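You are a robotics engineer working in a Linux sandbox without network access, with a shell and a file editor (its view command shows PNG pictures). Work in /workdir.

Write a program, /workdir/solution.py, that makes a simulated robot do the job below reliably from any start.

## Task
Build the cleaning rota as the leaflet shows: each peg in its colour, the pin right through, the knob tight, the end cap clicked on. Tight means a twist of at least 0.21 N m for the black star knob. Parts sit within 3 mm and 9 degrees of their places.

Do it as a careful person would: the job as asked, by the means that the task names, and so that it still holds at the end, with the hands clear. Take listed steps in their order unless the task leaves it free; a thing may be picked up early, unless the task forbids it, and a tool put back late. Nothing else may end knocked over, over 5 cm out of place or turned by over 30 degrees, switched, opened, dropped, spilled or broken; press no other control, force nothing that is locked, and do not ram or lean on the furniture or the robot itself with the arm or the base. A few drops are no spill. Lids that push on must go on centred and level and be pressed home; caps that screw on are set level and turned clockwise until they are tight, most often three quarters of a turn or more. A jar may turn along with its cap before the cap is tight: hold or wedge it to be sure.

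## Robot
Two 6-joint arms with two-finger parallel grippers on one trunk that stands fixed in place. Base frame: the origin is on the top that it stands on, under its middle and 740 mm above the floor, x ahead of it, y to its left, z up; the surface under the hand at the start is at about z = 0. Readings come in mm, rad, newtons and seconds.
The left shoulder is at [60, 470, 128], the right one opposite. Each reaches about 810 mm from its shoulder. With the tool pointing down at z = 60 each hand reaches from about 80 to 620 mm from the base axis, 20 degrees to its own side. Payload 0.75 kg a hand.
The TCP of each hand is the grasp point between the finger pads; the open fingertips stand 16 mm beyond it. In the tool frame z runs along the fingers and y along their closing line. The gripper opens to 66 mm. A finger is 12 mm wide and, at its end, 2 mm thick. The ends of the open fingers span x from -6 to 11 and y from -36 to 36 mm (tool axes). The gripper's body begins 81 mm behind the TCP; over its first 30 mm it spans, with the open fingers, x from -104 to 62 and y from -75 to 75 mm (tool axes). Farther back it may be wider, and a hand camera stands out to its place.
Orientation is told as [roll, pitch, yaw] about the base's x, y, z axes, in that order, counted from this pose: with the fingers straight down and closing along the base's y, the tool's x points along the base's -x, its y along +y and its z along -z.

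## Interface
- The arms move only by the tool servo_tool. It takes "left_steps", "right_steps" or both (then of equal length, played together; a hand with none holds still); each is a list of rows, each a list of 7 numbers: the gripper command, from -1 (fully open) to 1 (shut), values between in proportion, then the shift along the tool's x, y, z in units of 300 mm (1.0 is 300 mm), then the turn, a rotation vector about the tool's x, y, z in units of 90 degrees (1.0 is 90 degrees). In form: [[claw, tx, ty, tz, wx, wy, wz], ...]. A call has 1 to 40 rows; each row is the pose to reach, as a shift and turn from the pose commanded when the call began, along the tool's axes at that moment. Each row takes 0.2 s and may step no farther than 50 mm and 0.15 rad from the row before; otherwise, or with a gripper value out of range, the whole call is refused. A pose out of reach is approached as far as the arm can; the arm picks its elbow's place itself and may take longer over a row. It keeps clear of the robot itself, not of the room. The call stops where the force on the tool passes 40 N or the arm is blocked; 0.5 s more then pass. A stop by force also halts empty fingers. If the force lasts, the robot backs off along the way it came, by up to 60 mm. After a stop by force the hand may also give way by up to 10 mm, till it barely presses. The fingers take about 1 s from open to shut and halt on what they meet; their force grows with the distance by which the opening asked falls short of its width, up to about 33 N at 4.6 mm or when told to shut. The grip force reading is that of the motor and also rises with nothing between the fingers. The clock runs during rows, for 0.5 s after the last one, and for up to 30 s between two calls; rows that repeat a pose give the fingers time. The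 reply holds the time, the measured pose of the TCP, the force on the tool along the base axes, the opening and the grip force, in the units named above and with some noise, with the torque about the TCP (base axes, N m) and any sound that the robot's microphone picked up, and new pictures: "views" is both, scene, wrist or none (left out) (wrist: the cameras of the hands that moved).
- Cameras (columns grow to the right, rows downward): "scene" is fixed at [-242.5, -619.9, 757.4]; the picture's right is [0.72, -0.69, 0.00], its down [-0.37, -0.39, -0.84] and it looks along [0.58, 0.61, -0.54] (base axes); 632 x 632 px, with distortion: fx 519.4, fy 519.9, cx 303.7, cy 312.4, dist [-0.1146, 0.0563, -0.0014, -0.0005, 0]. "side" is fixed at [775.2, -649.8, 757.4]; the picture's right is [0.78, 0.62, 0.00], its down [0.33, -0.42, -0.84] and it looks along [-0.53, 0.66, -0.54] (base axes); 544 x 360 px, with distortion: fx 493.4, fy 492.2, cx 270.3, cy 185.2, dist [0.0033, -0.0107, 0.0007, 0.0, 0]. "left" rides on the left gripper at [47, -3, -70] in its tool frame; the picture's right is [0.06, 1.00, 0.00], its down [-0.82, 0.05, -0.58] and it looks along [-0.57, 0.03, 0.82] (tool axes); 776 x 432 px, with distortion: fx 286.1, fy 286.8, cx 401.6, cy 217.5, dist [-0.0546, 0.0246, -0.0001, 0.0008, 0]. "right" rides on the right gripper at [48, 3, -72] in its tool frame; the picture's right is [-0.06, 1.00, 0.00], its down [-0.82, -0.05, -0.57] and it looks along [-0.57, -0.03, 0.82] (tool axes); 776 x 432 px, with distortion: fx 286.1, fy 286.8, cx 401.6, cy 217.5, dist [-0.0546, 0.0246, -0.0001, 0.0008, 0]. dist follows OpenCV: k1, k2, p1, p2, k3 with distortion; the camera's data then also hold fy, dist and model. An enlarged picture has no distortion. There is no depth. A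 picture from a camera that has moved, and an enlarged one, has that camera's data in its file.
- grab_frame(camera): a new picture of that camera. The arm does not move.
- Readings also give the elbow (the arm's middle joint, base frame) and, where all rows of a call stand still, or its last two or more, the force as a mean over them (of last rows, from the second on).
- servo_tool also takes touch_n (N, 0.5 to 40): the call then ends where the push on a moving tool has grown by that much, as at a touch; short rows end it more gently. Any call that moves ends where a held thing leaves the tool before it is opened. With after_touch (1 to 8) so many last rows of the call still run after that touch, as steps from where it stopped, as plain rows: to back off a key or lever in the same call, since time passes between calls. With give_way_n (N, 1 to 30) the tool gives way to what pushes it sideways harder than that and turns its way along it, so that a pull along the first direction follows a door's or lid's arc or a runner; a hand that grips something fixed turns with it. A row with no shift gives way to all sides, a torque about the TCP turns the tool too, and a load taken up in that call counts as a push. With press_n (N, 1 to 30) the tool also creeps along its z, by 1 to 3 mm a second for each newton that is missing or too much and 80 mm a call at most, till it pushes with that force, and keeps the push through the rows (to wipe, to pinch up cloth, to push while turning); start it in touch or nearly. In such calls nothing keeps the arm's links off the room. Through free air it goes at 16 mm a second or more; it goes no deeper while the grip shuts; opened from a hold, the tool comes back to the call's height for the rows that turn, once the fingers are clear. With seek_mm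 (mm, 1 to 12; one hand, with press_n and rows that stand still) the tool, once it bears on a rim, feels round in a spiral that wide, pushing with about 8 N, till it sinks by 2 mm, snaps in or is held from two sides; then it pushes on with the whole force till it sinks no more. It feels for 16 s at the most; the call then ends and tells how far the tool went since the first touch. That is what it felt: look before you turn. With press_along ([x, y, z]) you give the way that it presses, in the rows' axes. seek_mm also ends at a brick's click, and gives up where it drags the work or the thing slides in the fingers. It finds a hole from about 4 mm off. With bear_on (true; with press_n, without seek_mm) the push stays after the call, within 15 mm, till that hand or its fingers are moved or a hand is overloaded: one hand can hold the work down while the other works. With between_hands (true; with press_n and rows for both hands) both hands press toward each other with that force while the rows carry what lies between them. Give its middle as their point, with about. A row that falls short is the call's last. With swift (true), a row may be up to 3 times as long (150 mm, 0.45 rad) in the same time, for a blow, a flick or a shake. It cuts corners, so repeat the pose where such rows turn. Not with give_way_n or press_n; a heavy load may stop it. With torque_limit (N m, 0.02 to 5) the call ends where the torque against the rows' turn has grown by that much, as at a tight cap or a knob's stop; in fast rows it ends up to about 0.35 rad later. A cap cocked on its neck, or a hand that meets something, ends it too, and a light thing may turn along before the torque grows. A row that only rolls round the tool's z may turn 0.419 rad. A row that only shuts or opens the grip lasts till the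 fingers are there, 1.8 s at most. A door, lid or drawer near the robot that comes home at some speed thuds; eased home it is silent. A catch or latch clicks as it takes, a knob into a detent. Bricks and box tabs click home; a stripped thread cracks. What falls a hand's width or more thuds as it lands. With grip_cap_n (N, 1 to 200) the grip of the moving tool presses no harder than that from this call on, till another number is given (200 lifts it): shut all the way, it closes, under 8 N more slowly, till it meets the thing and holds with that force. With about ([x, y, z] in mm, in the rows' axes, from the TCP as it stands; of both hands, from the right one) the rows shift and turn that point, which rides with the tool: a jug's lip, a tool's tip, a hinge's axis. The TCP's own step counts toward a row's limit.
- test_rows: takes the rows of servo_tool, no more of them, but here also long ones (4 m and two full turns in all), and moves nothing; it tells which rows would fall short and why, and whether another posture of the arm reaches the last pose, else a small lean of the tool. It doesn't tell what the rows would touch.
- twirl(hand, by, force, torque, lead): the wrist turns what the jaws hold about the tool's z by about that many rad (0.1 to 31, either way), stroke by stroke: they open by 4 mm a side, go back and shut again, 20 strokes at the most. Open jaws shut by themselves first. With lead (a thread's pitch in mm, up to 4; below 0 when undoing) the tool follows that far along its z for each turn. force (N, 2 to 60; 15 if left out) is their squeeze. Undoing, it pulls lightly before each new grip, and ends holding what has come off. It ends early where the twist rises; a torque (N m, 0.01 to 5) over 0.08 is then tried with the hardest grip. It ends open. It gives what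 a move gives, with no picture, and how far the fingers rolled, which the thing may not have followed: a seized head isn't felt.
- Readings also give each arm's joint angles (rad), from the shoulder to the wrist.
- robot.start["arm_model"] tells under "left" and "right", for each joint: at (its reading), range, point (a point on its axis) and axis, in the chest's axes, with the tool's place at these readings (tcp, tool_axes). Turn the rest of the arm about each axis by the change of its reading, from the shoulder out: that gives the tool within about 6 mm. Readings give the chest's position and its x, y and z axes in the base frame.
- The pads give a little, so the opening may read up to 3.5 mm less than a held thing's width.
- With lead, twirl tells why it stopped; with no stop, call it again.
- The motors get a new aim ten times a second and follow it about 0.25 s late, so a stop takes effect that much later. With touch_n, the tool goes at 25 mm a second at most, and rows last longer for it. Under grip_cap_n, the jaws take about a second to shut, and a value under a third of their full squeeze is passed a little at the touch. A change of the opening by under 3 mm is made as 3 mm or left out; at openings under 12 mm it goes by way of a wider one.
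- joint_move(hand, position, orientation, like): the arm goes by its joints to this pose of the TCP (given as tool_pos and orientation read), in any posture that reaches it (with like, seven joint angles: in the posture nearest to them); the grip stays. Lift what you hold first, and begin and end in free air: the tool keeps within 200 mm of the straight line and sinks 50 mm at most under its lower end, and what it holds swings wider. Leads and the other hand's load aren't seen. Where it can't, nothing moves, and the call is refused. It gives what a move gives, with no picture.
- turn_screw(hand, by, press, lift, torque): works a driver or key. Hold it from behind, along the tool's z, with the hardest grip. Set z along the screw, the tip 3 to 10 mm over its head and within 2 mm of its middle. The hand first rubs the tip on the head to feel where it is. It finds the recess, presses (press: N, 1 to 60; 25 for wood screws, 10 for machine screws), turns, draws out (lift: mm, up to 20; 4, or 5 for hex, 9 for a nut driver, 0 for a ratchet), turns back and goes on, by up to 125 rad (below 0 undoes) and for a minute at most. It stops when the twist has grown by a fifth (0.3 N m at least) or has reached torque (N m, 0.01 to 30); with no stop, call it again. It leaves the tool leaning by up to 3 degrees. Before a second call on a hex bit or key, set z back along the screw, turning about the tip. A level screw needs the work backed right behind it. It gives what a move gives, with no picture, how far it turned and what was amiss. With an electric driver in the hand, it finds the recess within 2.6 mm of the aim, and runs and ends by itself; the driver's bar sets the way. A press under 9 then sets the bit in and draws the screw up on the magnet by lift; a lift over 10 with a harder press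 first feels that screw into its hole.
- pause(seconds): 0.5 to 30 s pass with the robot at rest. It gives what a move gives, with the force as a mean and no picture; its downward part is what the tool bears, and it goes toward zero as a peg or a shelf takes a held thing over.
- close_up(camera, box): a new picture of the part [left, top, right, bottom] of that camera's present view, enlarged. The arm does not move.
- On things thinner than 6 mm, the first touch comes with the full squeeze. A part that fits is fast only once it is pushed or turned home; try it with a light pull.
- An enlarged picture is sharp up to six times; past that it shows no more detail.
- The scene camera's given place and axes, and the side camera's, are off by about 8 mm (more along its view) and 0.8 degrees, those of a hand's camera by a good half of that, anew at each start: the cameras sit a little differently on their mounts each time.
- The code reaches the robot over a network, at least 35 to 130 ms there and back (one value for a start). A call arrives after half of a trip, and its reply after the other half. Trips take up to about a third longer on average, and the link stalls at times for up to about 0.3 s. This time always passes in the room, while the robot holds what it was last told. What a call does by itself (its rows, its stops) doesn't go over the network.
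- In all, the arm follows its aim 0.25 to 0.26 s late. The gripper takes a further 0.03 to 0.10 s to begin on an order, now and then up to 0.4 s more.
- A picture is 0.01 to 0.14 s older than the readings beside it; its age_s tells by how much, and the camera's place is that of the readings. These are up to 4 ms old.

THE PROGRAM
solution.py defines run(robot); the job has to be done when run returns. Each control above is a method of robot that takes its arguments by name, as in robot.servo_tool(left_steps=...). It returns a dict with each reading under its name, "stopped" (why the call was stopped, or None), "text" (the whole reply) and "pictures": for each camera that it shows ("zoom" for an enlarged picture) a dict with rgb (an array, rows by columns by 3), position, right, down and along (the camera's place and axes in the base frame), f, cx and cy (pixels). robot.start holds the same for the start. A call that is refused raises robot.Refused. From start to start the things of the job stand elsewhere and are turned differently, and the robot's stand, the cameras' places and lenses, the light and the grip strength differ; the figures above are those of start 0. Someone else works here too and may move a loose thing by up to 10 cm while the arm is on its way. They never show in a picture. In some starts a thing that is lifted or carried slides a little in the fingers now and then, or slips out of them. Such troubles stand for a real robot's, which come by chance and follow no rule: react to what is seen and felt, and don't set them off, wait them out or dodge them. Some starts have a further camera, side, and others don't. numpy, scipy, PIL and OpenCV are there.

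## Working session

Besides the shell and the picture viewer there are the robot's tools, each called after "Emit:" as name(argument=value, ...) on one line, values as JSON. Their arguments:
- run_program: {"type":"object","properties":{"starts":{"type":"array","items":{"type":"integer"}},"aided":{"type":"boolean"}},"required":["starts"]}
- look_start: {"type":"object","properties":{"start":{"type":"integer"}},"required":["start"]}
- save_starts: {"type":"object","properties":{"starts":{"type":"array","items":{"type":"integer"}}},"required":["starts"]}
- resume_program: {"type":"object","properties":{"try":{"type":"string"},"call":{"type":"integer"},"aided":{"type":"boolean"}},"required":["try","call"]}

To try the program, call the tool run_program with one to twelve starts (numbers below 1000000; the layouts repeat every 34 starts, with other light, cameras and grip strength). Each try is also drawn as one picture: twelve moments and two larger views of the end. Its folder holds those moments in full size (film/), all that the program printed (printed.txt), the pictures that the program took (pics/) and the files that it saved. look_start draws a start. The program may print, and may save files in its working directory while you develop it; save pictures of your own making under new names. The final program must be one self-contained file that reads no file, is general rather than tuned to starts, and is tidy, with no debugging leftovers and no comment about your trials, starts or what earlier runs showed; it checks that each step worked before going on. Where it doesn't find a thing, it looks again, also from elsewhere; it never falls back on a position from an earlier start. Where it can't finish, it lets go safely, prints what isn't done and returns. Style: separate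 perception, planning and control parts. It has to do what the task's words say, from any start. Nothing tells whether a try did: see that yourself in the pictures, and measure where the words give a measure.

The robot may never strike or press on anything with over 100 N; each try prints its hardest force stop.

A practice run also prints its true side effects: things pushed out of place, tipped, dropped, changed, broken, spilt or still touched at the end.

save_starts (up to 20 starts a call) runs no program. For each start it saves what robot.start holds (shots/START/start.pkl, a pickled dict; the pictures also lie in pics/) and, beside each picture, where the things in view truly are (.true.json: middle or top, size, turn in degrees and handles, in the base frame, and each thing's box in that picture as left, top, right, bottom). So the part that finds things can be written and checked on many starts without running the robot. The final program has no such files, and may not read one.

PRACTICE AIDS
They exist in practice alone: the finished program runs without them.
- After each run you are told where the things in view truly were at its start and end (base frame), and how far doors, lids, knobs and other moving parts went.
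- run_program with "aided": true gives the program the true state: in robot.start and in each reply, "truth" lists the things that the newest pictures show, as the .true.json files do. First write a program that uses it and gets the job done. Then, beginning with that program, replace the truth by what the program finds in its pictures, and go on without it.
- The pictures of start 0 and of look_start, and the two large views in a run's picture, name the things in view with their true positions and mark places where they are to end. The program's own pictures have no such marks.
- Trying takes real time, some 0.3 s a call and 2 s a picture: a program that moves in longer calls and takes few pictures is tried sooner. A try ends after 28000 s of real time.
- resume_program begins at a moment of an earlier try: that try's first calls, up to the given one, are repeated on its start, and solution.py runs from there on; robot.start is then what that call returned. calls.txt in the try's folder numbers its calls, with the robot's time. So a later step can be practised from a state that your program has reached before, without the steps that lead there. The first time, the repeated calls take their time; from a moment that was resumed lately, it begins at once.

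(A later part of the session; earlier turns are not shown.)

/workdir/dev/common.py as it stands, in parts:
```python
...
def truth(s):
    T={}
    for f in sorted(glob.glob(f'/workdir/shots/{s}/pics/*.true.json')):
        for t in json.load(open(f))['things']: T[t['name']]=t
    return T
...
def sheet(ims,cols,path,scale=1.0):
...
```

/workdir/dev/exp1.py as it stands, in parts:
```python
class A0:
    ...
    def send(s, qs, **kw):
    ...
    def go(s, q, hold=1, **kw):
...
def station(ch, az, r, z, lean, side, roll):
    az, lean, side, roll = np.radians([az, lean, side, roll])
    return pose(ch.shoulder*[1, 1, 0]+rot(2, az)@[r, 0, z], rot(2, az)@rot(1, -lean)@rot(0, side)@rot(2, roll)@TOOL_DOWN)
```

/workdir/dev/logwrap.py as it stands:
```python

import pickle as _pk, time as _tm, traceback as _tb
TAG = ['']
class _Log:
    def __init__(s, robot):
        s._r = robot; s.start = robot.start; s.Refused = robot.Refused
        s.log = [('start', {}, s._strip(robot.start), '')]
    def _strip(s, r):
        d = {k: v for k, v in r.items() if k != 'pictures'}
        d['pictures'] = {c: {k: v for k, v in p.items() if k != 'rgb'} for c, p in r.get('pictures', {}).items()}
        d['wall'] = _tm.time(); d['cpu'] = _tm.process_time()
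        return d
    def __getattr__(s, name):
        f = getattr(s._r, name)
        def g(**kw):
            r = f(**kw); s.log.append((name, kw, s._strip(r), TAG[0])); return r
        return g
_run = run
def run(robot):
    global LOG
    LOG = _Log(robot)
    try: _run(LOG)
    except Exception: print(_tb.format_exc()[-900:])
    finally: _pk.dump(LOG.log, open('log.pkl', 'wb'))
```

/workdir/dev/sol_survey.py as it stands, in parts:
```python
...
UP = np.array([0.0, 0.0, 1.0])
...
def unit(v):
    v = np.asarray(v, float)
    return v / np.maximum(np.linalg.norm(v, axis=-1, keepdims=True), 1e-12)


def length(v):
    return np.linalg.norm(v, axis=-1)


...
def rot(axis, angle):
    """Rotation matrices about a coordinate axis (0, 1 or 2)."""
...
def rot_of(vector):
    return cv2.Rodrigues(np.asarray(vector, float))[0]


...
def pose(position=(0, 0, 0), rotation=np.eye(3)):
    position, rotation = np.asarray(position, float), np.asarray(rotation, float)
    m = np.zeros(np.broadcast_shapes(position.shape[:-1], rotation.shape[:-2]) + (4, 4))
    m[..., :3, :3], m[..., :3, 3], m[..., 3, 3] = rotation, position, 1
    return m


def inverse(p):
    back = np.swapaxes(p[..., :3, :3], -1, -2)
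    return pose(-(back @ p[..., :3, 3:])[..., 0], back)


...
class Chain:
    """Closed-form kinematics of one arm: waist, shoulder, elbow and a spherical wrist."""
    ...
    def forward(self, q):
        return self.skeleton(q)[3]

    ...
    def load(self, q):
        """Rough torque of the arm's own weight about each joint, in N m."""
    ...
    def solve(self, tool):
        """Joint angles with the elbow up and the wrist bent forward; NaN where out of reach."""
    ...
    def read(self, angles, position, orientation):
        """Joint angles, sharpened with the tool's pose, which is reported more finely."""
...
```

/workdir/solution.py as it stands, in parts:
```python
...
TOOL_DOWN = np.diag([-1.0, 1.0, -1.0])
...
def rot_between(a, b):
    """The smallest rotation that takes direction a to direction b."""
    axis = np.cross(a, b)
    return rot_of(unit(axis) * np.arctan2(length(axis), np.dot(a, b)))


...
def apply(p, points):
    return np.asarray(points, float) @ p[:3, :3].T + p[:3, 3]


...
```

View /tmp/a.png

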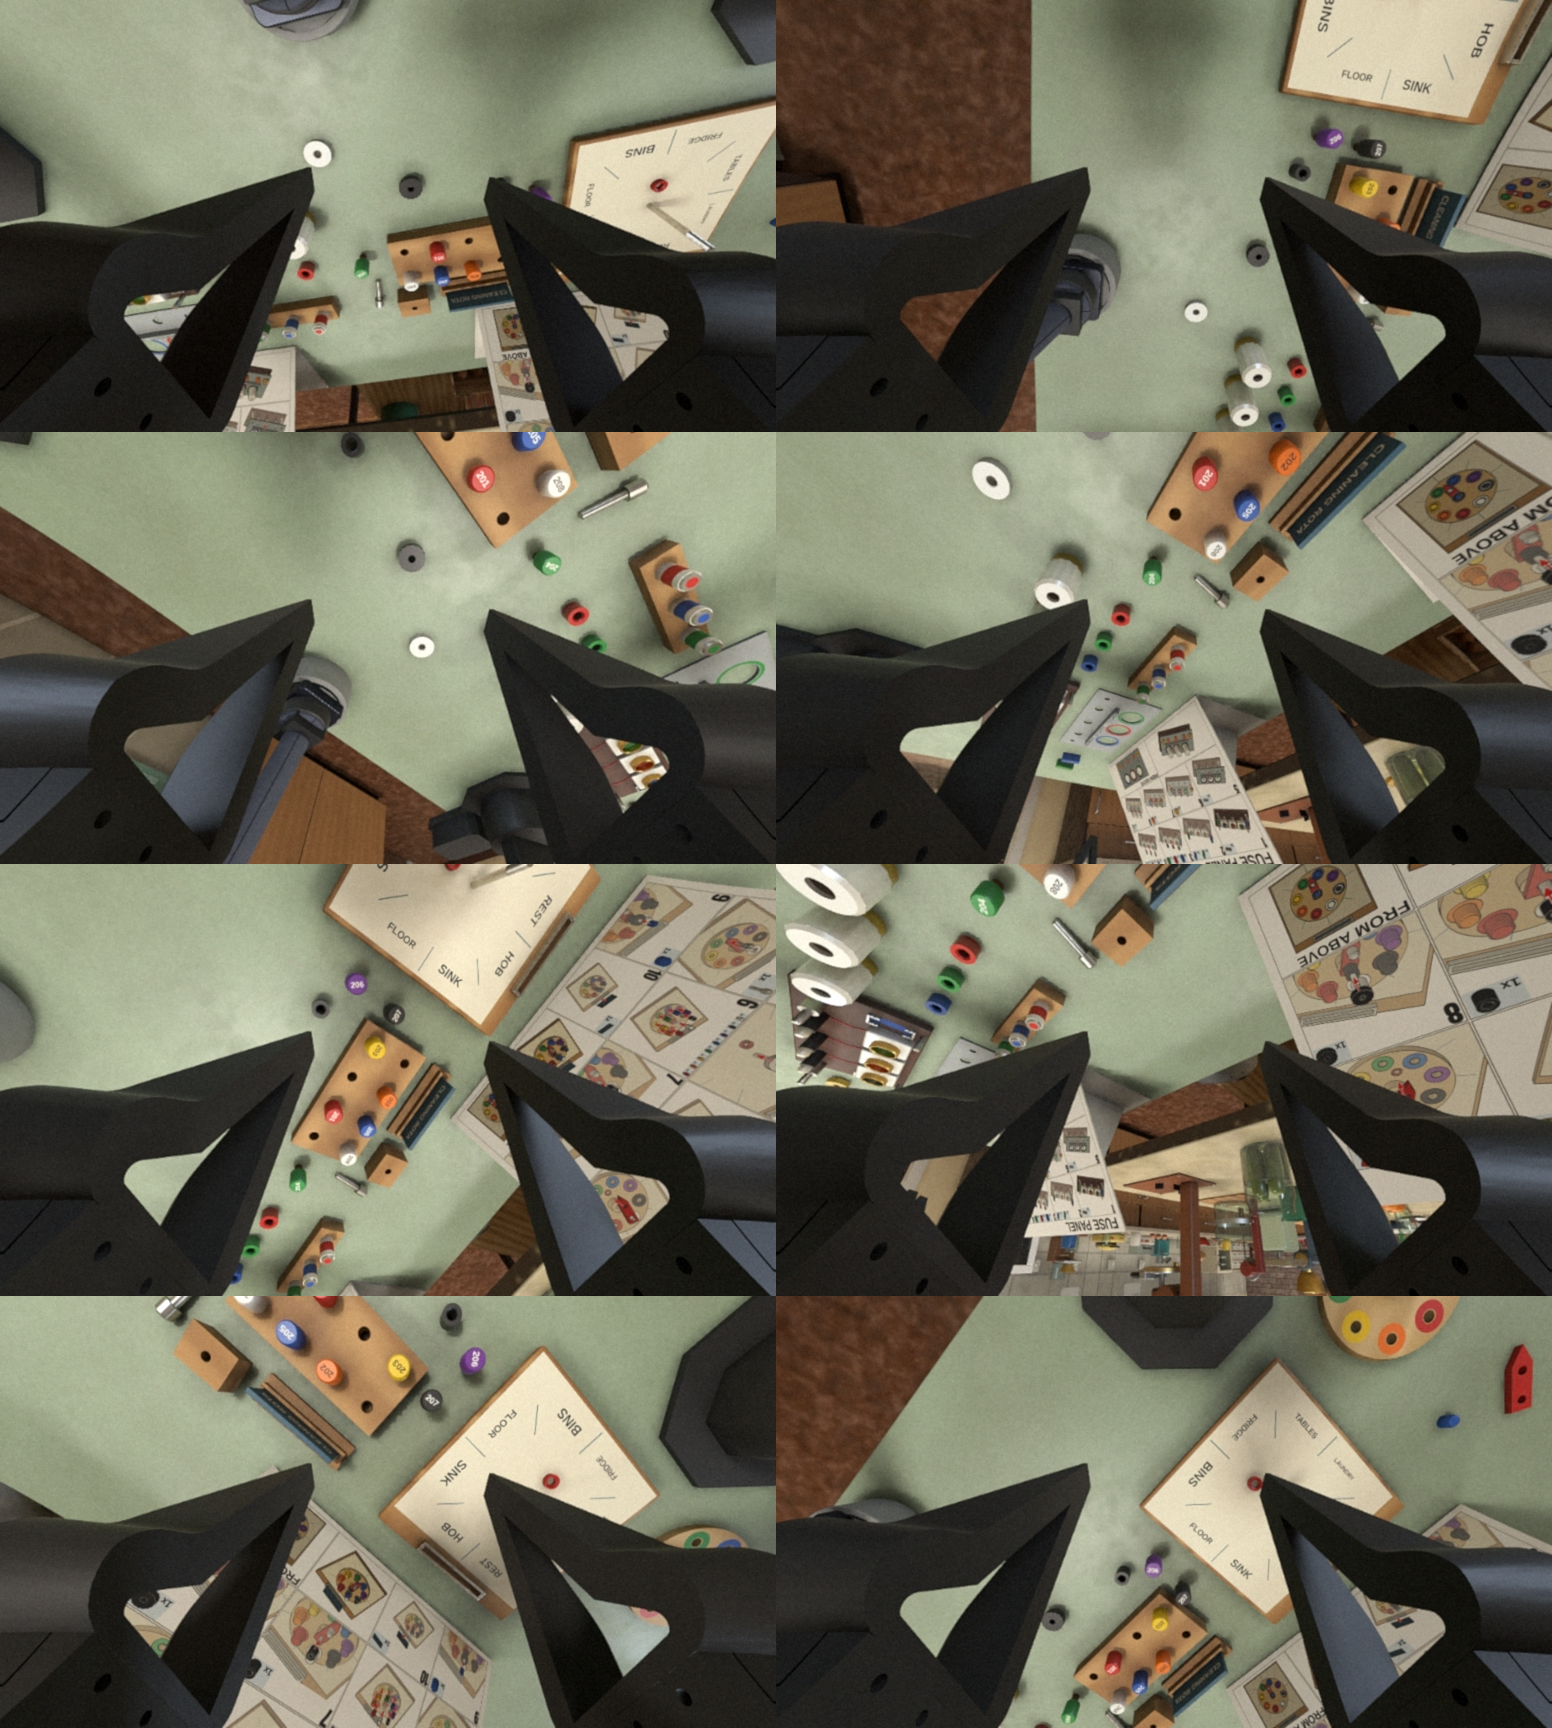

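View /tmp/b.png

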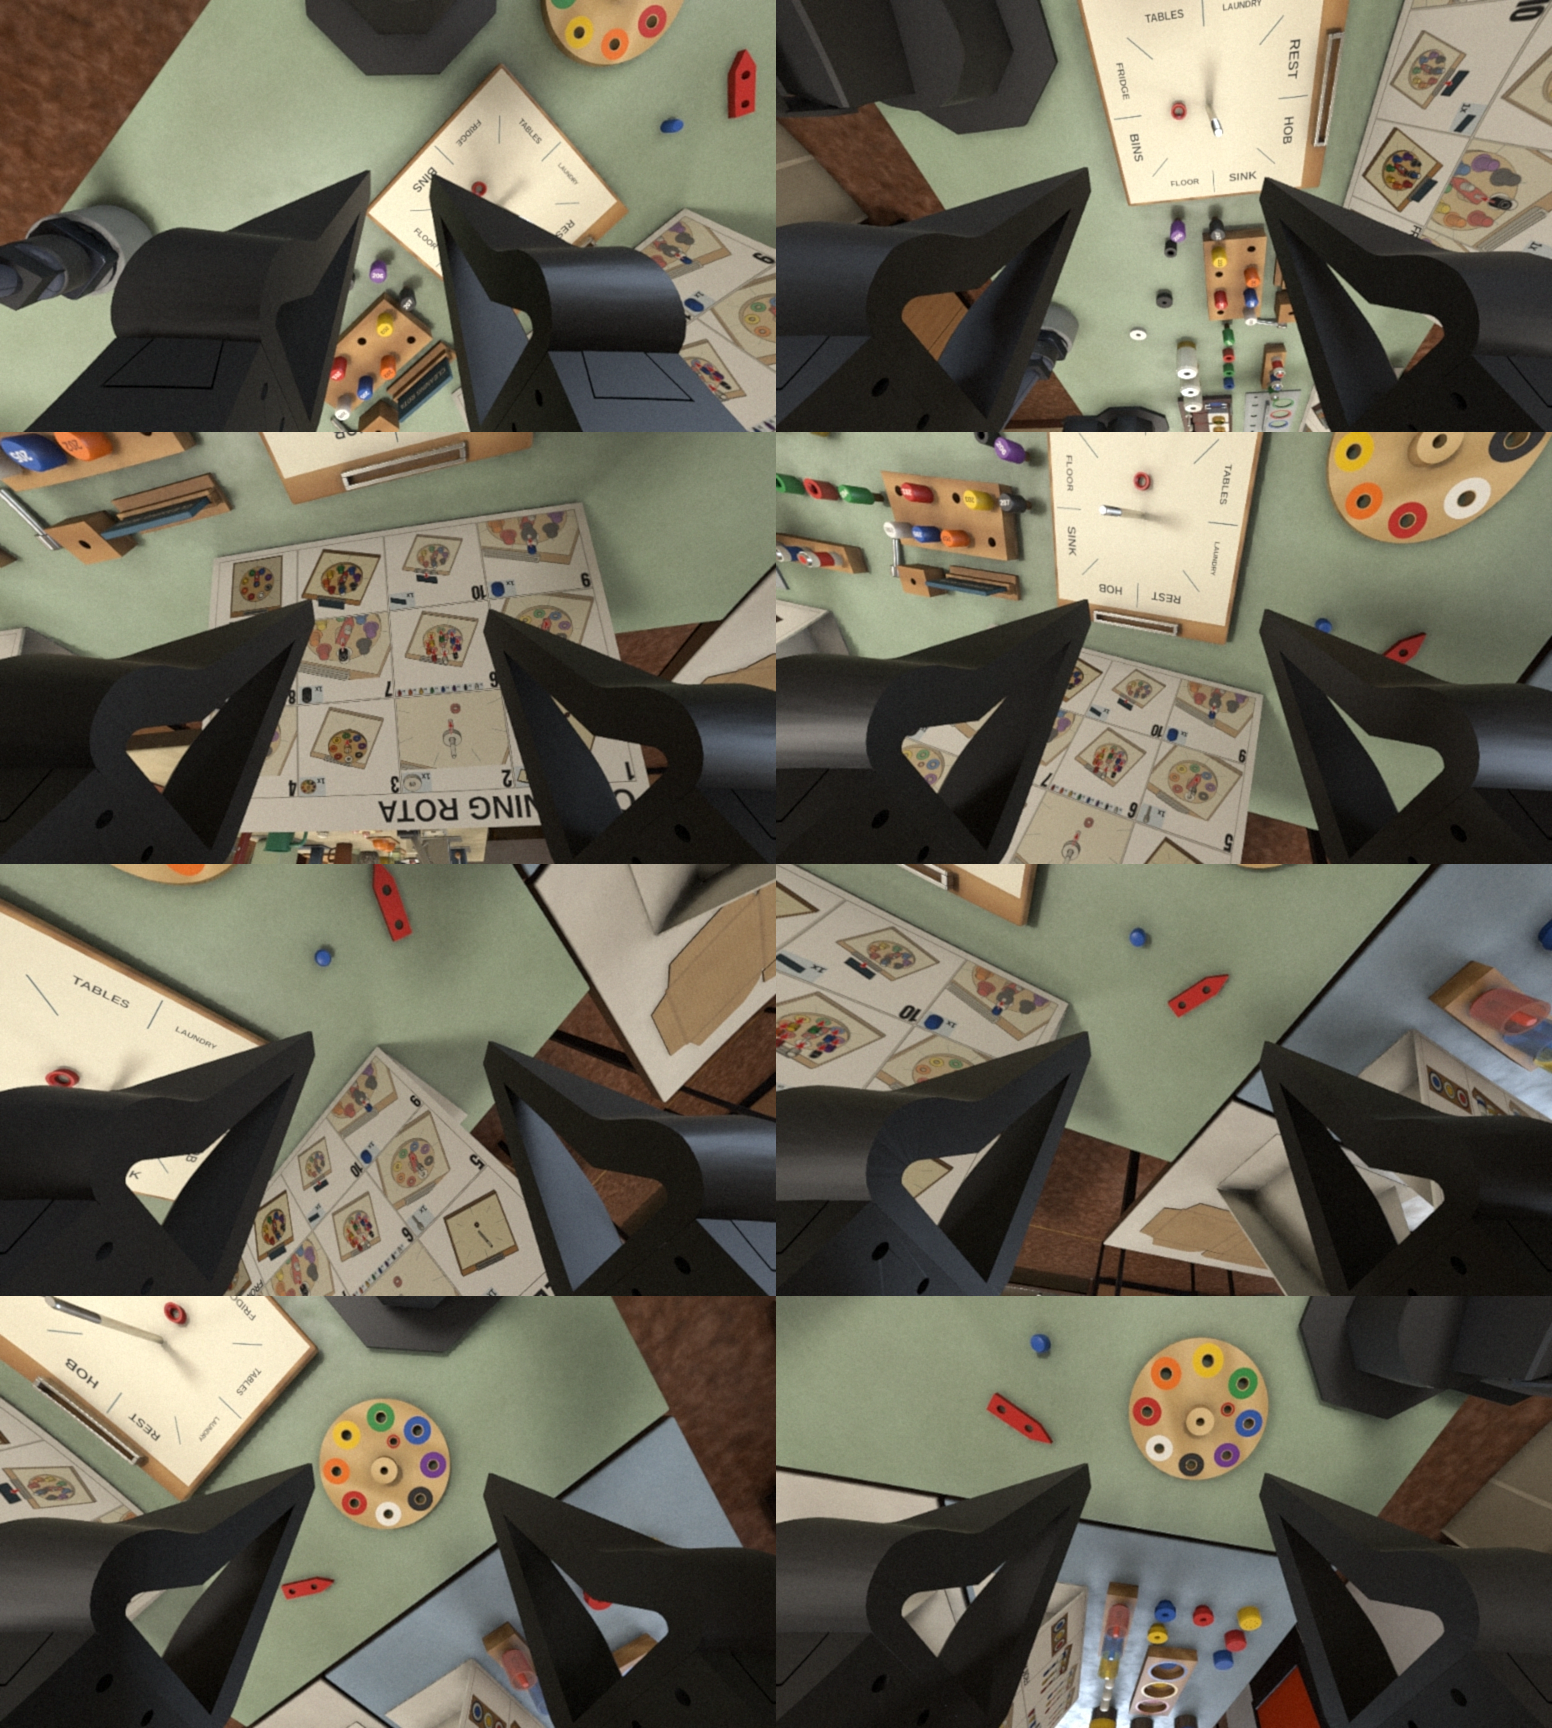

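```bash
cd /workdir && cat > src/30_views.py <<'EOF'

# ======================================================================================
# Perception: hand cameras and their calibration
# ======================================================================================

class HandModel:
    """Where a hand and its camera truly are for given joint readings."""

    SPREAD = np.r_[np.radians([1, 1, 1, 2, 2, 2]), np.radians([0.01, 0.1, 0.2, 0.3, 0.3, 0.1]),
                   4, 4, 8, np.radians([0.5, 0.5, 0.5])]

    def __init__(self, chain, mount):
        self.chain, self.given_mount = chain, mount
        self.adjust(np.zeros(len(self.SPREAD)))

    def adjust(self, errors):
        """Takes joint offsets, sag under load and camera mount errors, in units of SPREAD."""
        self.errors = errors
        self.offset, self.sag, shift, turn = np.split(errors * self.SPREAD, [6, 12, 15])
        self.mount = self.given_mount @ pose(shift, rot_of(turn))

    def true_angles(self, read):
        return read + self.offset + self.sag * self.chain.load(read + self.offset)

    def read_angles(self, true):
        return true - self.offset - self.sag * self.chain.load(true - self.sag * self.chain.load(true))

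    def tool(self, read):
        return self.chain.forward(self.true_angles(read))

    def camera(self, read):
        return self.tool(read) @ self.mount


class View:
    """One undistorted picture of a hand's camera, with the readings it was taken at."""

    def __init__(self, picture, hand, read, opening):
        self.hand, self.read, self.opening = hand, read, opening
        self.focal = np.array([picture["f"], picture.get("fy", picture["f"])])
        self.centre = np.array([picture["cx"], picture["cy"]])
        self.rgb = np.ascontiguousarray(picture["rgb"], np.uint8)
        self.size = np.array(self.rgb.shape[1::-1])
        if picture.get("dist") is not None:
            lens = np.vstack([np.c_[np.diag(self.focal), self.centre], UP])
            maps = cv2.initUndistortRectifyMap(lens, np.array(picture["dist"], float), None, lens,
                                               tuple(self.size), cv2.CV_32FC1)
            self.rgb = cv2.remap(self.rgb, *maps, cv2.INTER_CUBIC, borderMode=cv2.BORDER_REPLICATE)
        self.locate()

    def locate(self):
        self.tool = self.hand.tool(self.read)
        self.camera = self.tool @ self.hand.mount
        self.eye = self.camera[:3, 3]

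    def depth(self, points):
        return (points - self.eye) @ self.camera[:3, 2]

    def project(self, points):
        local = (points - self.eye) @ self.camera[:3, :3]
        return local[..., :2] / np.maximum(local[..., 2:], 5.0) * self.focal + self.centre

    def local_rays(self, pixels):
        flat = (pixels - self.centre) / self.focal
        return unit(np.concatenate([flat, np.ones(flat.shape[:-1] + (1,))], -1))

    def at_height(self, pixels, z):
        rays = self.local_rays(pixels) @ self.camera[:3, :3].T
        return self.eye + rays * (z - self.eye[2]) / np.minimum(rays[..., 2:], -0.05)


class Ties:
    """Pairs of rays from two views that show the same speck of texture."""

    def __init__(self, views):
        self.views = views
        sift = cv2.SIFT_create(900, contrastThreshold=0.025, enable_precise_upscale=True)
        specks = []
        for view in views:
            keys, marks = sift.detectAndCompute(cv2.cvtColor(view.rgb, cv2.COLOR_RGB2GRAY),
                                                view.free.astype(np.uint8))
            keep = [k for k, key in enumerate(keys) if key.size < 10]
            if len(keep) > 10:
                rays = view.local_rays(np.array([keys[k].pt for k in keep]))
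                specks.append((views.index(view), rays, unit(np.sqrt(marks[keep])).astype(np.float32)))
        which, rays = [], []
        for (a, rays_a, marks_a), (b, rays_b, marks_b) in itertools.combinations(specks, 2):
            gap = 1 - marks_a @ marks_b.T
            best, (first, second) = gap.argmin(1), np.partition(gap, 1, axis=1)[:, :2].T
            good = (first < 0.5 * second) & (gap.argmin(0)[best] == np.arange(len(best)))
            if good.sum() >= 6:
                which += [(a, b)] * good.sum()
                rays.append(np.stack([rays_a[good], rays_b[best[good]]], 1))
        self.which, self.rays = np.array(which), np.concatenate(rays)

    def cross(self):
        """The point where each pair of rays comes closest, and by which angle they miss."""
        cameras = np.array([view.hand.camera(view.read) for view in self.views])[self.which]
        a, b = np.moveaxis((cameras[..., :3, :3] @ self.rays[..., None])[..., 0], 1, 0)
        base, normal = cameras[:, 1, :3, 3] - cameras[:, 0, :3, 3], np.cross(a, b)
        off_a, off_b = np.cross(base, a), np.cross(base, b)
        miss = (base * normal).sum(1) / np.hypot(length(off_a), length(off_b))
        reach = (off_b * normal).sum(1) / (normal ** 2).sum(1)
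        return cameras[:, 0, :3, 3] + reach[:, None] * a, miss

    def keep(self, chosen):
        self.which, self.rays = self.which[chosen], self.rays[chosen]


def calibrate(hands, views):
    """Fits the hand models so that all views agree; returns the points that they share."""
    ties = Ties(views)

    def misses(errors):
        for hand, share in zip(hands, np.split(errors, len(hands))):
            hand.adjust(share)
        return ties.cross()[1]

    errors = np.concatenate([hand.errors for hand in hands])
    for scale in np.geomspace(0.05, 0.001, 9).tolist() + [0.001] * 3:
        miss = misses(errors)
        slopes = np.array([misses(errors + step) - miss for step in 1e-3 * np.eye(len(errors))]) / 1e-3
        weights = 0.2 / (scale ** 2 + miss ** 2) * (abs(miss) < 6 * scale)
        errors = errors - np.linalg.solve((slopes * weights) @ slopes.T + np.eye(len(errors)),
                                          (slopes * weights) @ miss + errors)
    ties.keep(abs(misses(errors)) < 0.002)
    for view in views:
        view.locate()
    return ties
EOF
cat > src/00_head.py <<'EOF'
"""Builds the cleaning rota as its leaflet shows."""

import itertools

import cv2
import numpy as np
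from scipy.spatial.transform import Rotation

EOF
cat > dev/lib.py <<'EOF'
import glob,os,sys,time
for f in sorted(glob.glob('/workdir/src/*.py')): exec(compile(open(f).read(),f,'exec'))
from common import *
np.set_printoptions(precision=2,suppress=True,linewidth=170)
def mkhands(d):
    H={}
    for h in ('left','right'):
        c=Chain(d['arm_model'][h],d['chest position'])
        q=c.read(d[h+'_joint angles'],d[h+'_tool_pos'],d[h+'_orientation']);p=d['pictures'][h]
        H[h]=HandModel(c,inverse(c.forward(q))@pose(p['position'],Rotation.from_matrix(np.c_[p['right'],p['down'],p['along']]).as_matrix()))
    return H
def loadrun(run,tags=None):
    L=pickle.load(open(f'/workdir/runs/{run}/log.pkl','rb'));H=mkhands(L[0][2])
    files={c:sorted(glob.glob(f'/workdir/runs/{run}/pics/*_{c}.png'),key=lambda f:int(os.path.basename(f).split('_')[0])) for c in ('left','right','zoom','scene','side')}
    V=[];last=None
    for n,(name,kw,r,tag) in enumerate(L):
        if 'left_tool_pos' in r: last=r
        for c,p in r['pictures'].items():
            f=files[c].pop(0) if files[c] else None;h=kw['camera'] if c=='zoom' else c
            if f and h in H and (tags is None or tag in tags) and name!='start':
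                q=H[h].chain.read(last[h+'_joint angles'],last[h+'_tool_pos'],last[h+'_orientation'])
                v=View(dict(p,rgb=np.array(Image.open(f))[...,:3]),H[h],q,last[h+'_width']);v.tag=tag;v.side=h;v.file=f;v.call=n;v.zoom=c=='zoom';V.append(v)
    return L,H,V
EOF
cat > dev/t2.py <<'EOF'
from lib import *
mask=np.full((432,776),1,np.uint8)
cv2.fillPoly(mask,[np.array([[0,212],[322,140],[330,200],[246,432],[0,432]]),np.array([[776,225],[470,145],[460,210],[570,432],[776,432]])],0)
for s in (0,1,2,3,4,5,8,16,17,19,26,27):
    L,H,V=loadrun(f'005_start{s}',['survey'])
    for v in V: v.free=mask
    t=time.time();T=calibrate(list(H.values()),V);P,m=T.cross()
    tr=truth(s);b=tr['rota board'];Q=(P-b['centre'])@rot(2,np.radians(b['yaw']));ok=(abs(Q[:,:2])<105).all(1)&(abs(P[:,2]-12)<6)
    A=np.c_[P[ok,:2]-b['centre'][:2],np.ones(ok.sum())];z=P[ok,2];w=np.ones(len(z))
    for k in range(9): c=np.linalg.lstsq(A*w[:,None],z*w,rcond=None)[0];w=1/np.sqrt(0.1+(A@c-z)**2)
    print(s,'%.1fs'%(time.time()-t),len(P),'%.2f'%(np.median(abs(m))*286),'board',ok.sum(),c*[1e3,1e3,1])
    for h in H.values(): print('   ',np.degrees(h.offset),np.degrees(h.sag),(h.errors*h.SPREAD)[12:15],h.errors[15:]*.5)
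EOF
cd dev && python3 t2.py
```

```text
0 3.8s 1389 0.13 board 93 [-1.22 -2.52 17.52]
    [ 0.19 -0.07  0.09  0.46  0.46 -0.21] [ 0.    0.01  0.06 -0.06 -0.1   0.  ] [  0.97  -1.39 -12.33] [0.26 0.22 0.12]
    [-0.29 -0.08 -0.11  1.74 -0.83  1.68] [ 0.   -0.02  0.11  0.07  0.1  -0.  ] [ 1.12  1.54 -0.84] [-0.21 -0.2  -0.03]
1 3.5s 1524 0.11 board 4 [ 92.17 359.44 -15.17]
    [-1.46  0.44 -0.64  3.68  0.31  1.33] [ 0.   -0.02 -0.04  0.04 -0.08 -0.  ] [-2.45 -3.35  2.21] [-0.15 -0.33 -0.09]
    [ 0.32 -0.1  -0.07 -1.65  0.72 -5.31] [0.   0.   0.   0.07 0.02 0.01] [ 0.18  6.34 -4.57] [-0.4   0.41 -0.12]
2 3.5s 1481 0.12 board 24 [-0.17  4.29 17.37]
    [-0.09  0.08 -0.18  0.64  0.95 -1.86] [ 0.    0.02 -0.01  0.12 -0.01 -0.  ] [-2.81 -2.51  5.72] [ 0.05  0.03 -0.08]
    [ 0.55  0.18  0.66 -0.99 -0.92 -0.92] [ 0.    0.   -0.08 -0.11 -0.22  0.  ] [ 4.86  1.96 -3.18] [0.1  0.31 0.07]
3 3.6s 1046 0.12 board 85 [-2.41 -1.92 17.24]
    [-1.42 -0.03  0.06  4.13  0.07 -0.43] [ 0.   -0.02  0.06  0.19 -0.03 -0.  ] [-1.22 -0.14  6.73] [-0.19  0.16  0.1 ]
    [ 0.71  0.21  0.36 -1.91 -0.05  2.59] [ 0.   -0.01 -0.04 -0.07 -0.17  0.  ] [ 0.5  -0.83 -3.03] [0.23 0.24 0.36]
4 3.8s 1900 0.13 board 132 [ 2.87 -0.07 17.32]
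    [-0.68  0.45 -0.37  3.72  1.2   3.41] [ 0.   -0.01 -0.11  0.23  0.19  0.01] [ 1.82  3.11 -3.94] [-0.44  0.35  0.48]
    [ 1.48  0.65 -0.14 -3.04 -2.48 -0.88] [ 0.   -0.04 -0.03 -0.06 -0.02 -0.01] [ 0.79 -0.57  7.37] [0.01 0.16 0.04]
5 3.4s 1424 0.12 board 44 [-3.1   0.7  17.67]
    [ 0.16 -0.18  0.23 -1.99 -2.24 -1.84] [ 0.    0.02  0.01 -0.04 -0.08  0.01] [-1.89  1.49  9.98] [-0.51 -0.3  -0.32]
    [-1.53 -0.22  0.36  2.19  1.51  1.08] [ 0.    0.02 -0.07 -0.02 -0.15  0.  ] [ 4.74 -1.65  1.11] [-0.77 -0.54 -0.37]
8 3.4s 1046 0.11 board 0 [0. 0. 0.]
    [-1.32  0.1  -0.27  4.72  1.42  4.18] [ 0.    0.02 -0.02 -0.02 -0.15  0.  ] [-0.56 -0.07  1.6 ] [ 0.11 -0.01  0.32]
    [-0.87 -0.75 -0.08  3.07  1.14 -2.17] [ 0.    0.    0.04 -0.04 -0.05 -0.  ] [ 0.45 -0.93  7.18] [-0.24  0.31  0.04]
16 3.4s 1528 0.11 board 146 [-1.58 -0.77 17.5 ]
    [ 0.37  0.32 -0.12  0.14  2.55 -0.21] [ 0.   -0.03  0.02 -0.01  0.04 -0.  ] [2.72 0.77 5.42] [ 0.22 -0.04 -0.08]
    [ 0.98  0.29 -0.46 -2.15  1.07  0.95] [ 0.   -0.    0.04 -0.13  0.16 -0.  ] [ 1.96  3.23 -6.15] [-0.6  -0.35 -0.21]
17 3.5s 1246 0.14 board 1 [107.39 158.38   0.  ]
    [-1.82 -0.05 -0.67  2.46 -2.03  4.74] [ 0.    0.01  0.02  0.09  0.23 -0.  ] [-0.1  -0.7  11.23] [ 0.07 -0.09  0.3 ]
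    [ 0.18  0.35 -0.34 -2.55  1.81 -2.09] [ 0.    0.01 -0.09 -0.07  0.03  0.  ] [-4.04 -3.26 -4.92] [ 0.61  0.04 -0.07]
19 3.5s 1550 0.13 board 76 [ 1.68 -1.19 17.37]
    [ 0.27  0.15  0.03 -2.9  -1.3   0.57] [ 0.   -0.   -0.08 -0.02 -0.01  0.  ] [-4.58 -2.19  2.35] [-0.1  -0.15  0.01]
    [ 0.8   0.35 -0.21 -4.69  0.75 -2.31] [ 0.   -0.03  0.08  0.13  0.12 -0.01] [-5.78  4.36  9.32] [-0.02 -0.13 -0.18]
26 3.6s 1798 0.13 board 11 [-15.68   8.17  16.49]
    [ 0.27 -0.14 -0.18  0.9  -0.14  2.5 ] [ 0.   -0.01  0.07 -0.01 -0.05  0.  ] [-0.45  3.54 -3.82] [-0.33  0.04  0.23]
    [-0.67  0.13 -0.6   2.98 -0.94  1.8 ] [ 0.    0.01 -0.04 -0.25  0.05 -0.  ] [2.74 2.46 1.37] [-0.49  0.01  0.11]
27 3.4s 1508 0.11 board 33 [-0.21 -0.28 17.69]
    [-0.87 -0.2   0.26  3.2  -0.58 -1.77] [ 0.   -0.    0.02  0.15  0.02  0.01] [-1.85  0.98  4.43] [ 0.25 -0.1  -0.17]
    [-0.31  0.19 -0.19  1.34 -0.29 -1.27] [ 0.   -0.01 -0.03  0.   -0.09 -0.  ] [ 5.11 -3.69 -2.6 ] [ 0.04 -0.04 -0.21]
```

```bash
cd /workdir/dev && sed -i 's/abs(P\[:,2\]-12)<6/abs(P[:,2]-18)<6/; /for h in H.values(): print/d' t2.py && cat >> t2.py <<'EOF'
    out=[]
    for n,t in tr.items():
        if 'peg' in n and t['tilt']==0:
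            ok=(length(P[:,:2]-t['centre'][:2])<9)&(abs(P[:,2]-t['foot_top_z'][1])<5)
            if ok.sum()>2: out.append(np.median(P[ok],0)-[*t['centre'][:2],t['foot_top_z'][1]])
    print('    pegs',len(out),np.mean(out,0) if out else '', 'table pts',(abs(P[:,2])<3).sum(),'%.2f'%np.median(P[abs(P[:,2])<3,2]))
EOF
python3 t2.py
```

```text
0 2.8s 1389 0.13 board 173 [-2.89 -3.4  17.83]
    pegs 7 [-1.24  3.14 -0.66] table pts 29 0.28
1 2.8s 1524 0.11 board 116 [ 3.47 -2.67 19.65]
    pegs 5 [1.06 0.51 2.72] table pts 10 0.40
2 2.7s 1481 0.12 board 157 [-7.48 -2.51 19.34]
    pegs 1 [-0.72  1.61 -0.57] table pts 26 1.49
3 2.7s 1046 0.12 board 98 [-2.71 -2.5  17.29]
    pegs 3 [-1.03 -1.46  1.02] table pts 12 0.65
4 2.9s 1900 0.13 board 243 [ 2.49  2.64 17.86]
    pegs 3 [4.53 0.2  0.21] table pts 18 0.65
5 2.8s 1424 0.12 board 163 [-1.53  0.78 18.52]
    pegs 5 [ 1.84 -0.09 -1.02] table pts 20 1.57
8 2.8s 1046 0.11 board 103 [ 1.18  0.15 20.88]
    pegs 0  table pts 11 -0.27
16 2.9s 1528 0.11 board 243 [ 0.01 -0.95 17.82]
    pegs 4 [-2.85  0.34 -0.75] table pts 18 -0.01
17 2.8s 1246 0.14 board 82 [ 6.9  -5.08 19.54]
    pegs 4 [-1.01 -4.63  2.91] table pts 10 1.21
19 2.9s 1550 0.13 board 199 [ 1.79  2.63 18.19]
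    pegs 4 [-0.68 -4.53 -1.02] table pts 27 0.74
26 3.0s 1798 0.13 board 248 [ 1.13 -5.1  19.81]
    pegs 4 [4.83 3.1  1.67] table pts 10 -1.04
27 2.8s 1508 0.11 board 106 [-2.44  0.41 18.43]
    pegs 3 [ 1.41 -0.   -0.15] table pts 34 1.50
```

```bash
cd /workdir && cat > dev/build.sh <<'EOF'
#!/bin/bash
# usage: build.sh [extra files...]  (no extra: final)
cd /workdir; cat src/*.py "$@" > solution.py; python3 -m py_compile solution.py && wc -l solution.py
EOF
chmod +x dev/build.sh
cat > dev/exp2.py <<'EOF'
LEFT=[(-85,420,250,0,0,70),(-85,300,260,-15,0,0),(-65,430,250,0,0,-70),(-60,470,250,15,0,0),(-55,340,260,-10,15,0),(-45,500,250,25,0,0),(-40,400,250,0,-15,80),(-50,200,260,-20,0,0),(-20,240,260,0,0,-80),(-15,390,250,15,0,0),(0,300,260,-10,-15,0),(15,380,250,15,15,-70),(25,360,250,5,0,0),(45,200,260,-15,0,0),(30,250,260,0,0,70)]
RIGHT=[(20,380,250,15,0,0),(30,260,260,0,0,70),(45,220,260,-15,0,0),(42,480,250,25,0,0),(45,400,250,0,15,-70),(55,360,260,-10,-15,0),(65,430,250,0,0,70),(80,300,260,-15,0,0),(85,400,250,0,0,-70)]
BOX=np.array([[x,y,z] for x in (-104,0,65) for y in (-75,0,75) for z in (-70,-120)]+[[0,40,16],[0,-40,16],[0,0,16],[0,80,-40],[0,-80,-40],[50,0,-200],[-50,0,-200],[0,50,-200],[0,-50,-200]],float)
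def clear(ch,q):
    T=ch.forward(q);P=np.einsum('...ij,kj->...ki',T[...,:3,:3],BOX)+T[...,None,:3,3]
    near=length(P[...,:2]-POST)<90
    return (P[...,2]>np.where(near,135,80)).all(-1)&((P[...,0]<440+P[...,2]*0.55)|(P[...,2]>330)).all(-1)&(length(P[...,:2])>110).all(-1)&(q>ch.low+.05).all(-1)&(q<ch.high-.05).all(-1)&(q[...,4]>0.3)&(abs(q[...,3])<1.9)
def safe_go(A,q,**kw):
    u=np.linspace(0,1,25)[:,None]
    if not clear(A.chain,A.cmd+u*(q-A.cmd)).all():
        for lift in (0.1,0.2,0.3,0.45,0.6):
            d=np.array([0,-lift,0,0,0,0]);a,b=A.cmd+d,q+d
            if clear(A.chain,a+u*(b-a)).all(): break
        A.go(a,0);A.go(b,0)
    return A.go(q,2,**kw)
def lookq(H,X,az,el,dist):
    d=-np.array([np.cos(az)*np.cos(el),np.sin(az)*np.cos(el),np.sin(el)])
    R=rot_between(UP,d+1e-9)@rot(2,np.linspace(0,6.28,24))@rot_between(unit([0,-0.42,1]),UP)
    return H.read_angles(H.chain.solve(pose(X-d*dist,R)@inverse(H.mount)))
def zoom(robot,A,H,X,half):
    p=A.r['pictures'][A.side];C=H.camera(A.q);l=(X-C[:3,3])@C[:3,:3];u=l[:2]/l[2]*p['f']+[p['cx'],p['cy']]
    h=max(36,half/l[2]*p['f']);robot.close_up(camera=A.side,box=[int(u[0]-h*1.3),int(max(0,u[1]-h)),int(u[0]+h*1.3),int(u[1]+h)])
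def run(robot):
    global POST
    d=robot.start;tr={t['name']:t for t in d['truth']};POST=np.array(tr['rota board']['centre'][:2])
    L, R = A0(robot, 'left'), A0(robot, 'right');H={}
    for A in (L,R):
        p=d['pictures'][A.side];H[A.side]=HandModel(A.chain,inverse(A.chain.forward(A.q))@pose(p['position'],Rotation.from_matrix(np.c_[p['right'],p['down'],p['along']]).as_matrix()))
    mask=np.full((432,776),1,np.uint8)
    cv2.fillPoly(mask,[np.array([[0,212],[322,140],[330,200],[246,432],[0,432]]),np.array([[776,225],[470,145],[460,210],[570,432],[776,432]])],0)
    R.go(station(R.chain, *RIGHT[0]));V=[]
    for A, S in ((L, LEFT), (R, RIGHT)):
        for i, s in enumerate(S):
            TAG[0] = 'survey'
            r=A.go(station(A.chain, *s),2, views='wrist');V.append(View(r['pictures'][A.side],H[A.side],A.q,66));V[-1].free=mask
    R.go(station(R.chain, *RIGHT[0]))
    calibrate(list(H.values()),V);h=H['left']
    def shoot(name,X,el,dist,half,azs):
        X=np.array(X,float)
        for dd in (dist,dist+30,dist+70):
          for az in azs:
            Q=lookq(h,X,np.radians(az),np.radians(el),dd);ok=clear(L.chain,Q)
            if ok.any():
                Q=Q[ok];TAG[0]=name;safe_go(L,Q[np.argmin(abs(Q-L.cmd).sum(1))],views='wrist')
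                if half: zoom(robot,L,h,X,half)
                return
        print('no view',name,el)
    B=pose([*POST,0],rot(2,np.radians(tr['rota board']['yaw'])))
    AZ=[150,180,120,210,90,240,60,270]
    for az in range(0,360,45): shoot('cal',[*POST,18],55,260,0,[az])
    items=[('post',[*POST,90],30),('postfoot',[*POST,45],35),('socket',apply(B,[0,-36,22]),15),('slot',apply(B,[0,125,22]),60)]
    pegs=[n for n in tr if 'peg' in n];pegs.sort(key=lambda n:(-tr[n]['tilt'],tr[n]['centre'][2]))
    items+=[(n,tr[n]['centre'],max(tr[n]['size'])*0.6) for n in ['rota disc','red pointer',pegs[0],pegs[-1],'tall collar','black star knob','flat spacer','lock pin','title plate'] if n in tr]
    items.insert(5,('hub',tr['rota disc']['centre'],30))
    for n,X,half in items:
        shoot(n,X,88,180,half,AZ);shoot(n,X,35,200,half,AZ)
    # fingers seen by the other hand
    TAG[0]='fingers'
    safe_go(L,h.read_angles(L.chain.solve(pose([260,60,230],TOOL_DOWN))),views='wrist')
    g=H['right'];X=np.array([260,60,270.])
    Q=lookq(g,X,np.radians(-100),np.radians(3),270);Q=Q[np.isfinite(Q).all(1)&(Q>R.chain.low).all(1)&(Q<R.chain.high).all(1)&(Q[:,4]>.15)];q=Q[np.argmin(abs(Q[:,3])+abs(Q[:,5]))];print(q)
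    R.go(q,2)
    for roll,claw in ((0,-1),(90,-1),(90,0.5),(45,-1),(-45,-1),(-90,-1)):
        L.claw=claw;L.go(h.read_angles(L.chain.solve(pose([260,60,230],rot(2,np.radians(roll-10))@TOOL_DOWN))),5,views='wrist')
        R.send([R.cmd],views='wrist');zoom(robot,R,g,X+[0,0,30],110);zoom(robot,R,g,X-[0,0,30],35)
    R.go(station(R.chain, *RIGHT[0]))
    TAG[0]='own'
    safe_go(L,h.read_angles(L.chain.solve(pose([POST[0]-60,POST[1],150],TOOL_DOWN))))
    for claw in (-1,-0.3,0.4,0.8,1):
        L.claw=claw;L.send([L.cmd]*3,views='wrist');robot.close_up(camera='left',box=[270,120,530,264])
EOF
dev/build.sh dev/exp1.py dev/exp2.py dev/logwrap.py
```

```text
416 solution.py
```

Emit:
run_program(starts=[0,4], aided=true)

```text
start 0: the program ran to its end; ended at 323 s after 179 calls; force stops 0; side effects: none; picture: runs/006_start0/film.png
truly, at the start (base frame, mm): rota board middle [328.0, 367.0, 55.0], turned -89.0 degrees; flat spacer middle [160.0, -46.0, 4.0], turned -175.0 degrees; rota disc middle [236.0, 622.0, 14.0], turned -61.0 degrees; red room peg middle [321.0, 72.0, 26.0], turned -90.0 degrees; orange room peg middle [369.0, 118.0, 26.0], turned -90.0 degrees; yellow room peg middle [321.0, 164.0, 26.0], turned -90.0 degrees; green room peg middle [333.0, -40.0, 20.0], turned 119.0 degrees; blue room peg middle [369.0, 72.0, 26.0], turned -90.0 degrees; purple room peg middle [267.0, 210.0, 20.0], turned 39.0 degrees; black room peg middle [320.0, 207.0, 20.0], turned 96.0 degrees; white room peg middle [369.0, 26.0, 26.0], turned -90.0 degrees; red pointer middle [430.0, 675.0, 4.0], turned -118.0 degrees; lock pin middle [415.0, -35.0, 7.0], turned 80.0 degrees; tall collar middle [251.0, 167.0, 10.0], turned -4.0 degrees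; title plate middle [430.0, 124.0, 31.0], turned -90.0 degrees; black star knob middle [226.0, 53.0, 8.0], turned 11.0 degrees
truly, at the end (base frame, mm): rota board middle [328.0, 367.0, 55.0], turned -89.0 degrees; flat spacer middle [160.0, -46.0, 4.0], turned -175.0 degrees; rota disc middle [236.0, 622.0, 14.0], turned -61.0 degrees; red room peg middle [321.0, 72.0, 26.0], turned -90.0 degrees; orange room peg middle [369.0, 118.0, 26.0], turned -90.0 degrees; yellow room peg middle [321.0, 164.0, 26.0], turned -90.0 degrees; green room peg middle [333.0, -40.0, 20.0], turned 119.0 degrees; blue room peg middle [369.0, 72.0, 26.0], turned -90.0 degrees; purple room peg middle [196.0, 198.0, 11.0], turned 100.0 degrees; black room peg middle [320.0, 207.0, 20.0], turned 96.0 degrees; white room peg middle [369.0, 26.0, 26.0], turned -90.0 degrees; red pointer middle [430.0, 675.0, 4.0], turned -118.0 degrees; lock pin middle [415.0, -35.0, 7.0], turned 80.0 degrees; tall collar middle [251.0, 167.0, 10.0], turned -4.0 degrees; title plate middle [430.0, 124.0, 31.0], turned -90.0 degrees; black star knob middle [226.0, 53.0, 8.0], turned 11.0 degrees
[ 0.68861309 -0.18227487  2.49794717  2.16688494  1.17055099 -0.09873923]

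start 4: the program ran to its end; ended at 307 s after 163 calls; force stops 0; side effects: none; picture: runs/006_start4/film.png
truly, at the start (base frame, mm): rota board middle [340.0, 143.0, 55.0], turned -88.0 degrees; flat spacer middle [126.0, -131.0, 4.0], turned -12.0 degrees; rota disc middle [259.0, 415.0, 14.0], turned 49.0 degrees; red room peg middle [190.0, -122.0, 20.0], turned 108.0 degrees; orange room peg middle [373.0, -72.0, 26.0], turned -87.0 degrees; yellow room peg middle [323.0, -29.0, 26.0], turned -87.0 degrees; green room peg middle [185.0, -193.0, 20.0], turned -59.0 degrees; blue room peg middle [375.0, -118.0, 26.0], turned -87.0 degrees; purple room peg middle [325.0, -75.0, 26.0], turned -87.0 degrees; black room peg middle [416.0, -16.0, 10.0], turned 92.0 degrees; white room peg middle [239.0, -113.0, 20.0], turned -7.0 degrees; red pointer middle [581.0, 398.0, 4.0], turned -103.0 degrees; lock pin middle [402.0, -230.0, 35.0], turned -89.0 degrees; tall collar middle [85.0, 53.0, 10.0], turned 103.0 degrees; title plate middle [458.0, -68.0, 31.0], turned -87.0 degrees; black star knob middle [100.0, -36.0, 8.0], turned -105.0 degrees
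truly, at the end (base frame, mm): rota board middle [340.0, 143.0, 55.0], turned -88.0 degrees; flat spacer middle [126.0, -131.0, 4.0], turned -12.0 degrees; rota disc middle [259.0, 415.0, 14.0], turned 49.0 degrees; red room peg middle [190.0, -122.0, 20.0], turned 108.0 degrees; orange room peg middle [373.0, -72.0, 26.0], turned -87.0 degrees; yellow room peg middle [323.0, -29.0, 26.0], turned -87.0 degrees; green room peg middle [185.0, -193.0, 20.0], turned -59.0 degrees; blue room peg middle [375.0, -118.0, 26.0], turned -87.0 degrees; purple room peg middle [325.0, -75.0, 26.0], turned -87.0 degrees; black room peg middle [416.0, -16.0, 10.0], turned 92.0 degrees; white room peg middle [239.0, -113.0, 20.0], turned -7.0 degrees; red pointer middle [581.0, 398.0, 4.0], turned -103.0 degrees; lock pin middle [402.0, -230.0, 35.0], turned -89.0 degrees; tall collar middle [85.0, 53.0, 10.0], turned 103.0 degrees; title plate middle [458.0, -68.0, 31.0], turned -87.0 degrees; black star knob middle [100.0, -36.0, 8.0], turned -105.0 degrees
no view cal 55
no view red pointer 88
no view tall collar 88
no view black star knob 88
no view lock pin 88
no view title plate 88
[ 0.62868479 -0.22718776  2.52382132  2.21560766  1.20547152 -0.02330281]
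```

```bash
cd /workdir/dev && cat > t3.py <<'EOF'
from lib import *
L,H,V=loadrun('006_start0')
Z=[v for v in V if v.zoom]
print([(i,v.tag,tuple(map(int,v.size))) for i,v in enumerate(Z)][:3],len(Z))
ims=[cv2.putText(cv2.resize(v.rgb,(390,300),interpolation=cv2.INTER_AREA),f'{i} {v.tag}',(3,15),0,0.5,(255,0,255),1) for i,v in enumerate(Z)]
sheet(ims[:28],4,'/tmp/a.png')
EOF
python3 t3.py
```

```text
[(0, 'post', (776, 436)), (1, 'post', (776, 436)), (2, 'postfoot', (776, 436))] 45
```

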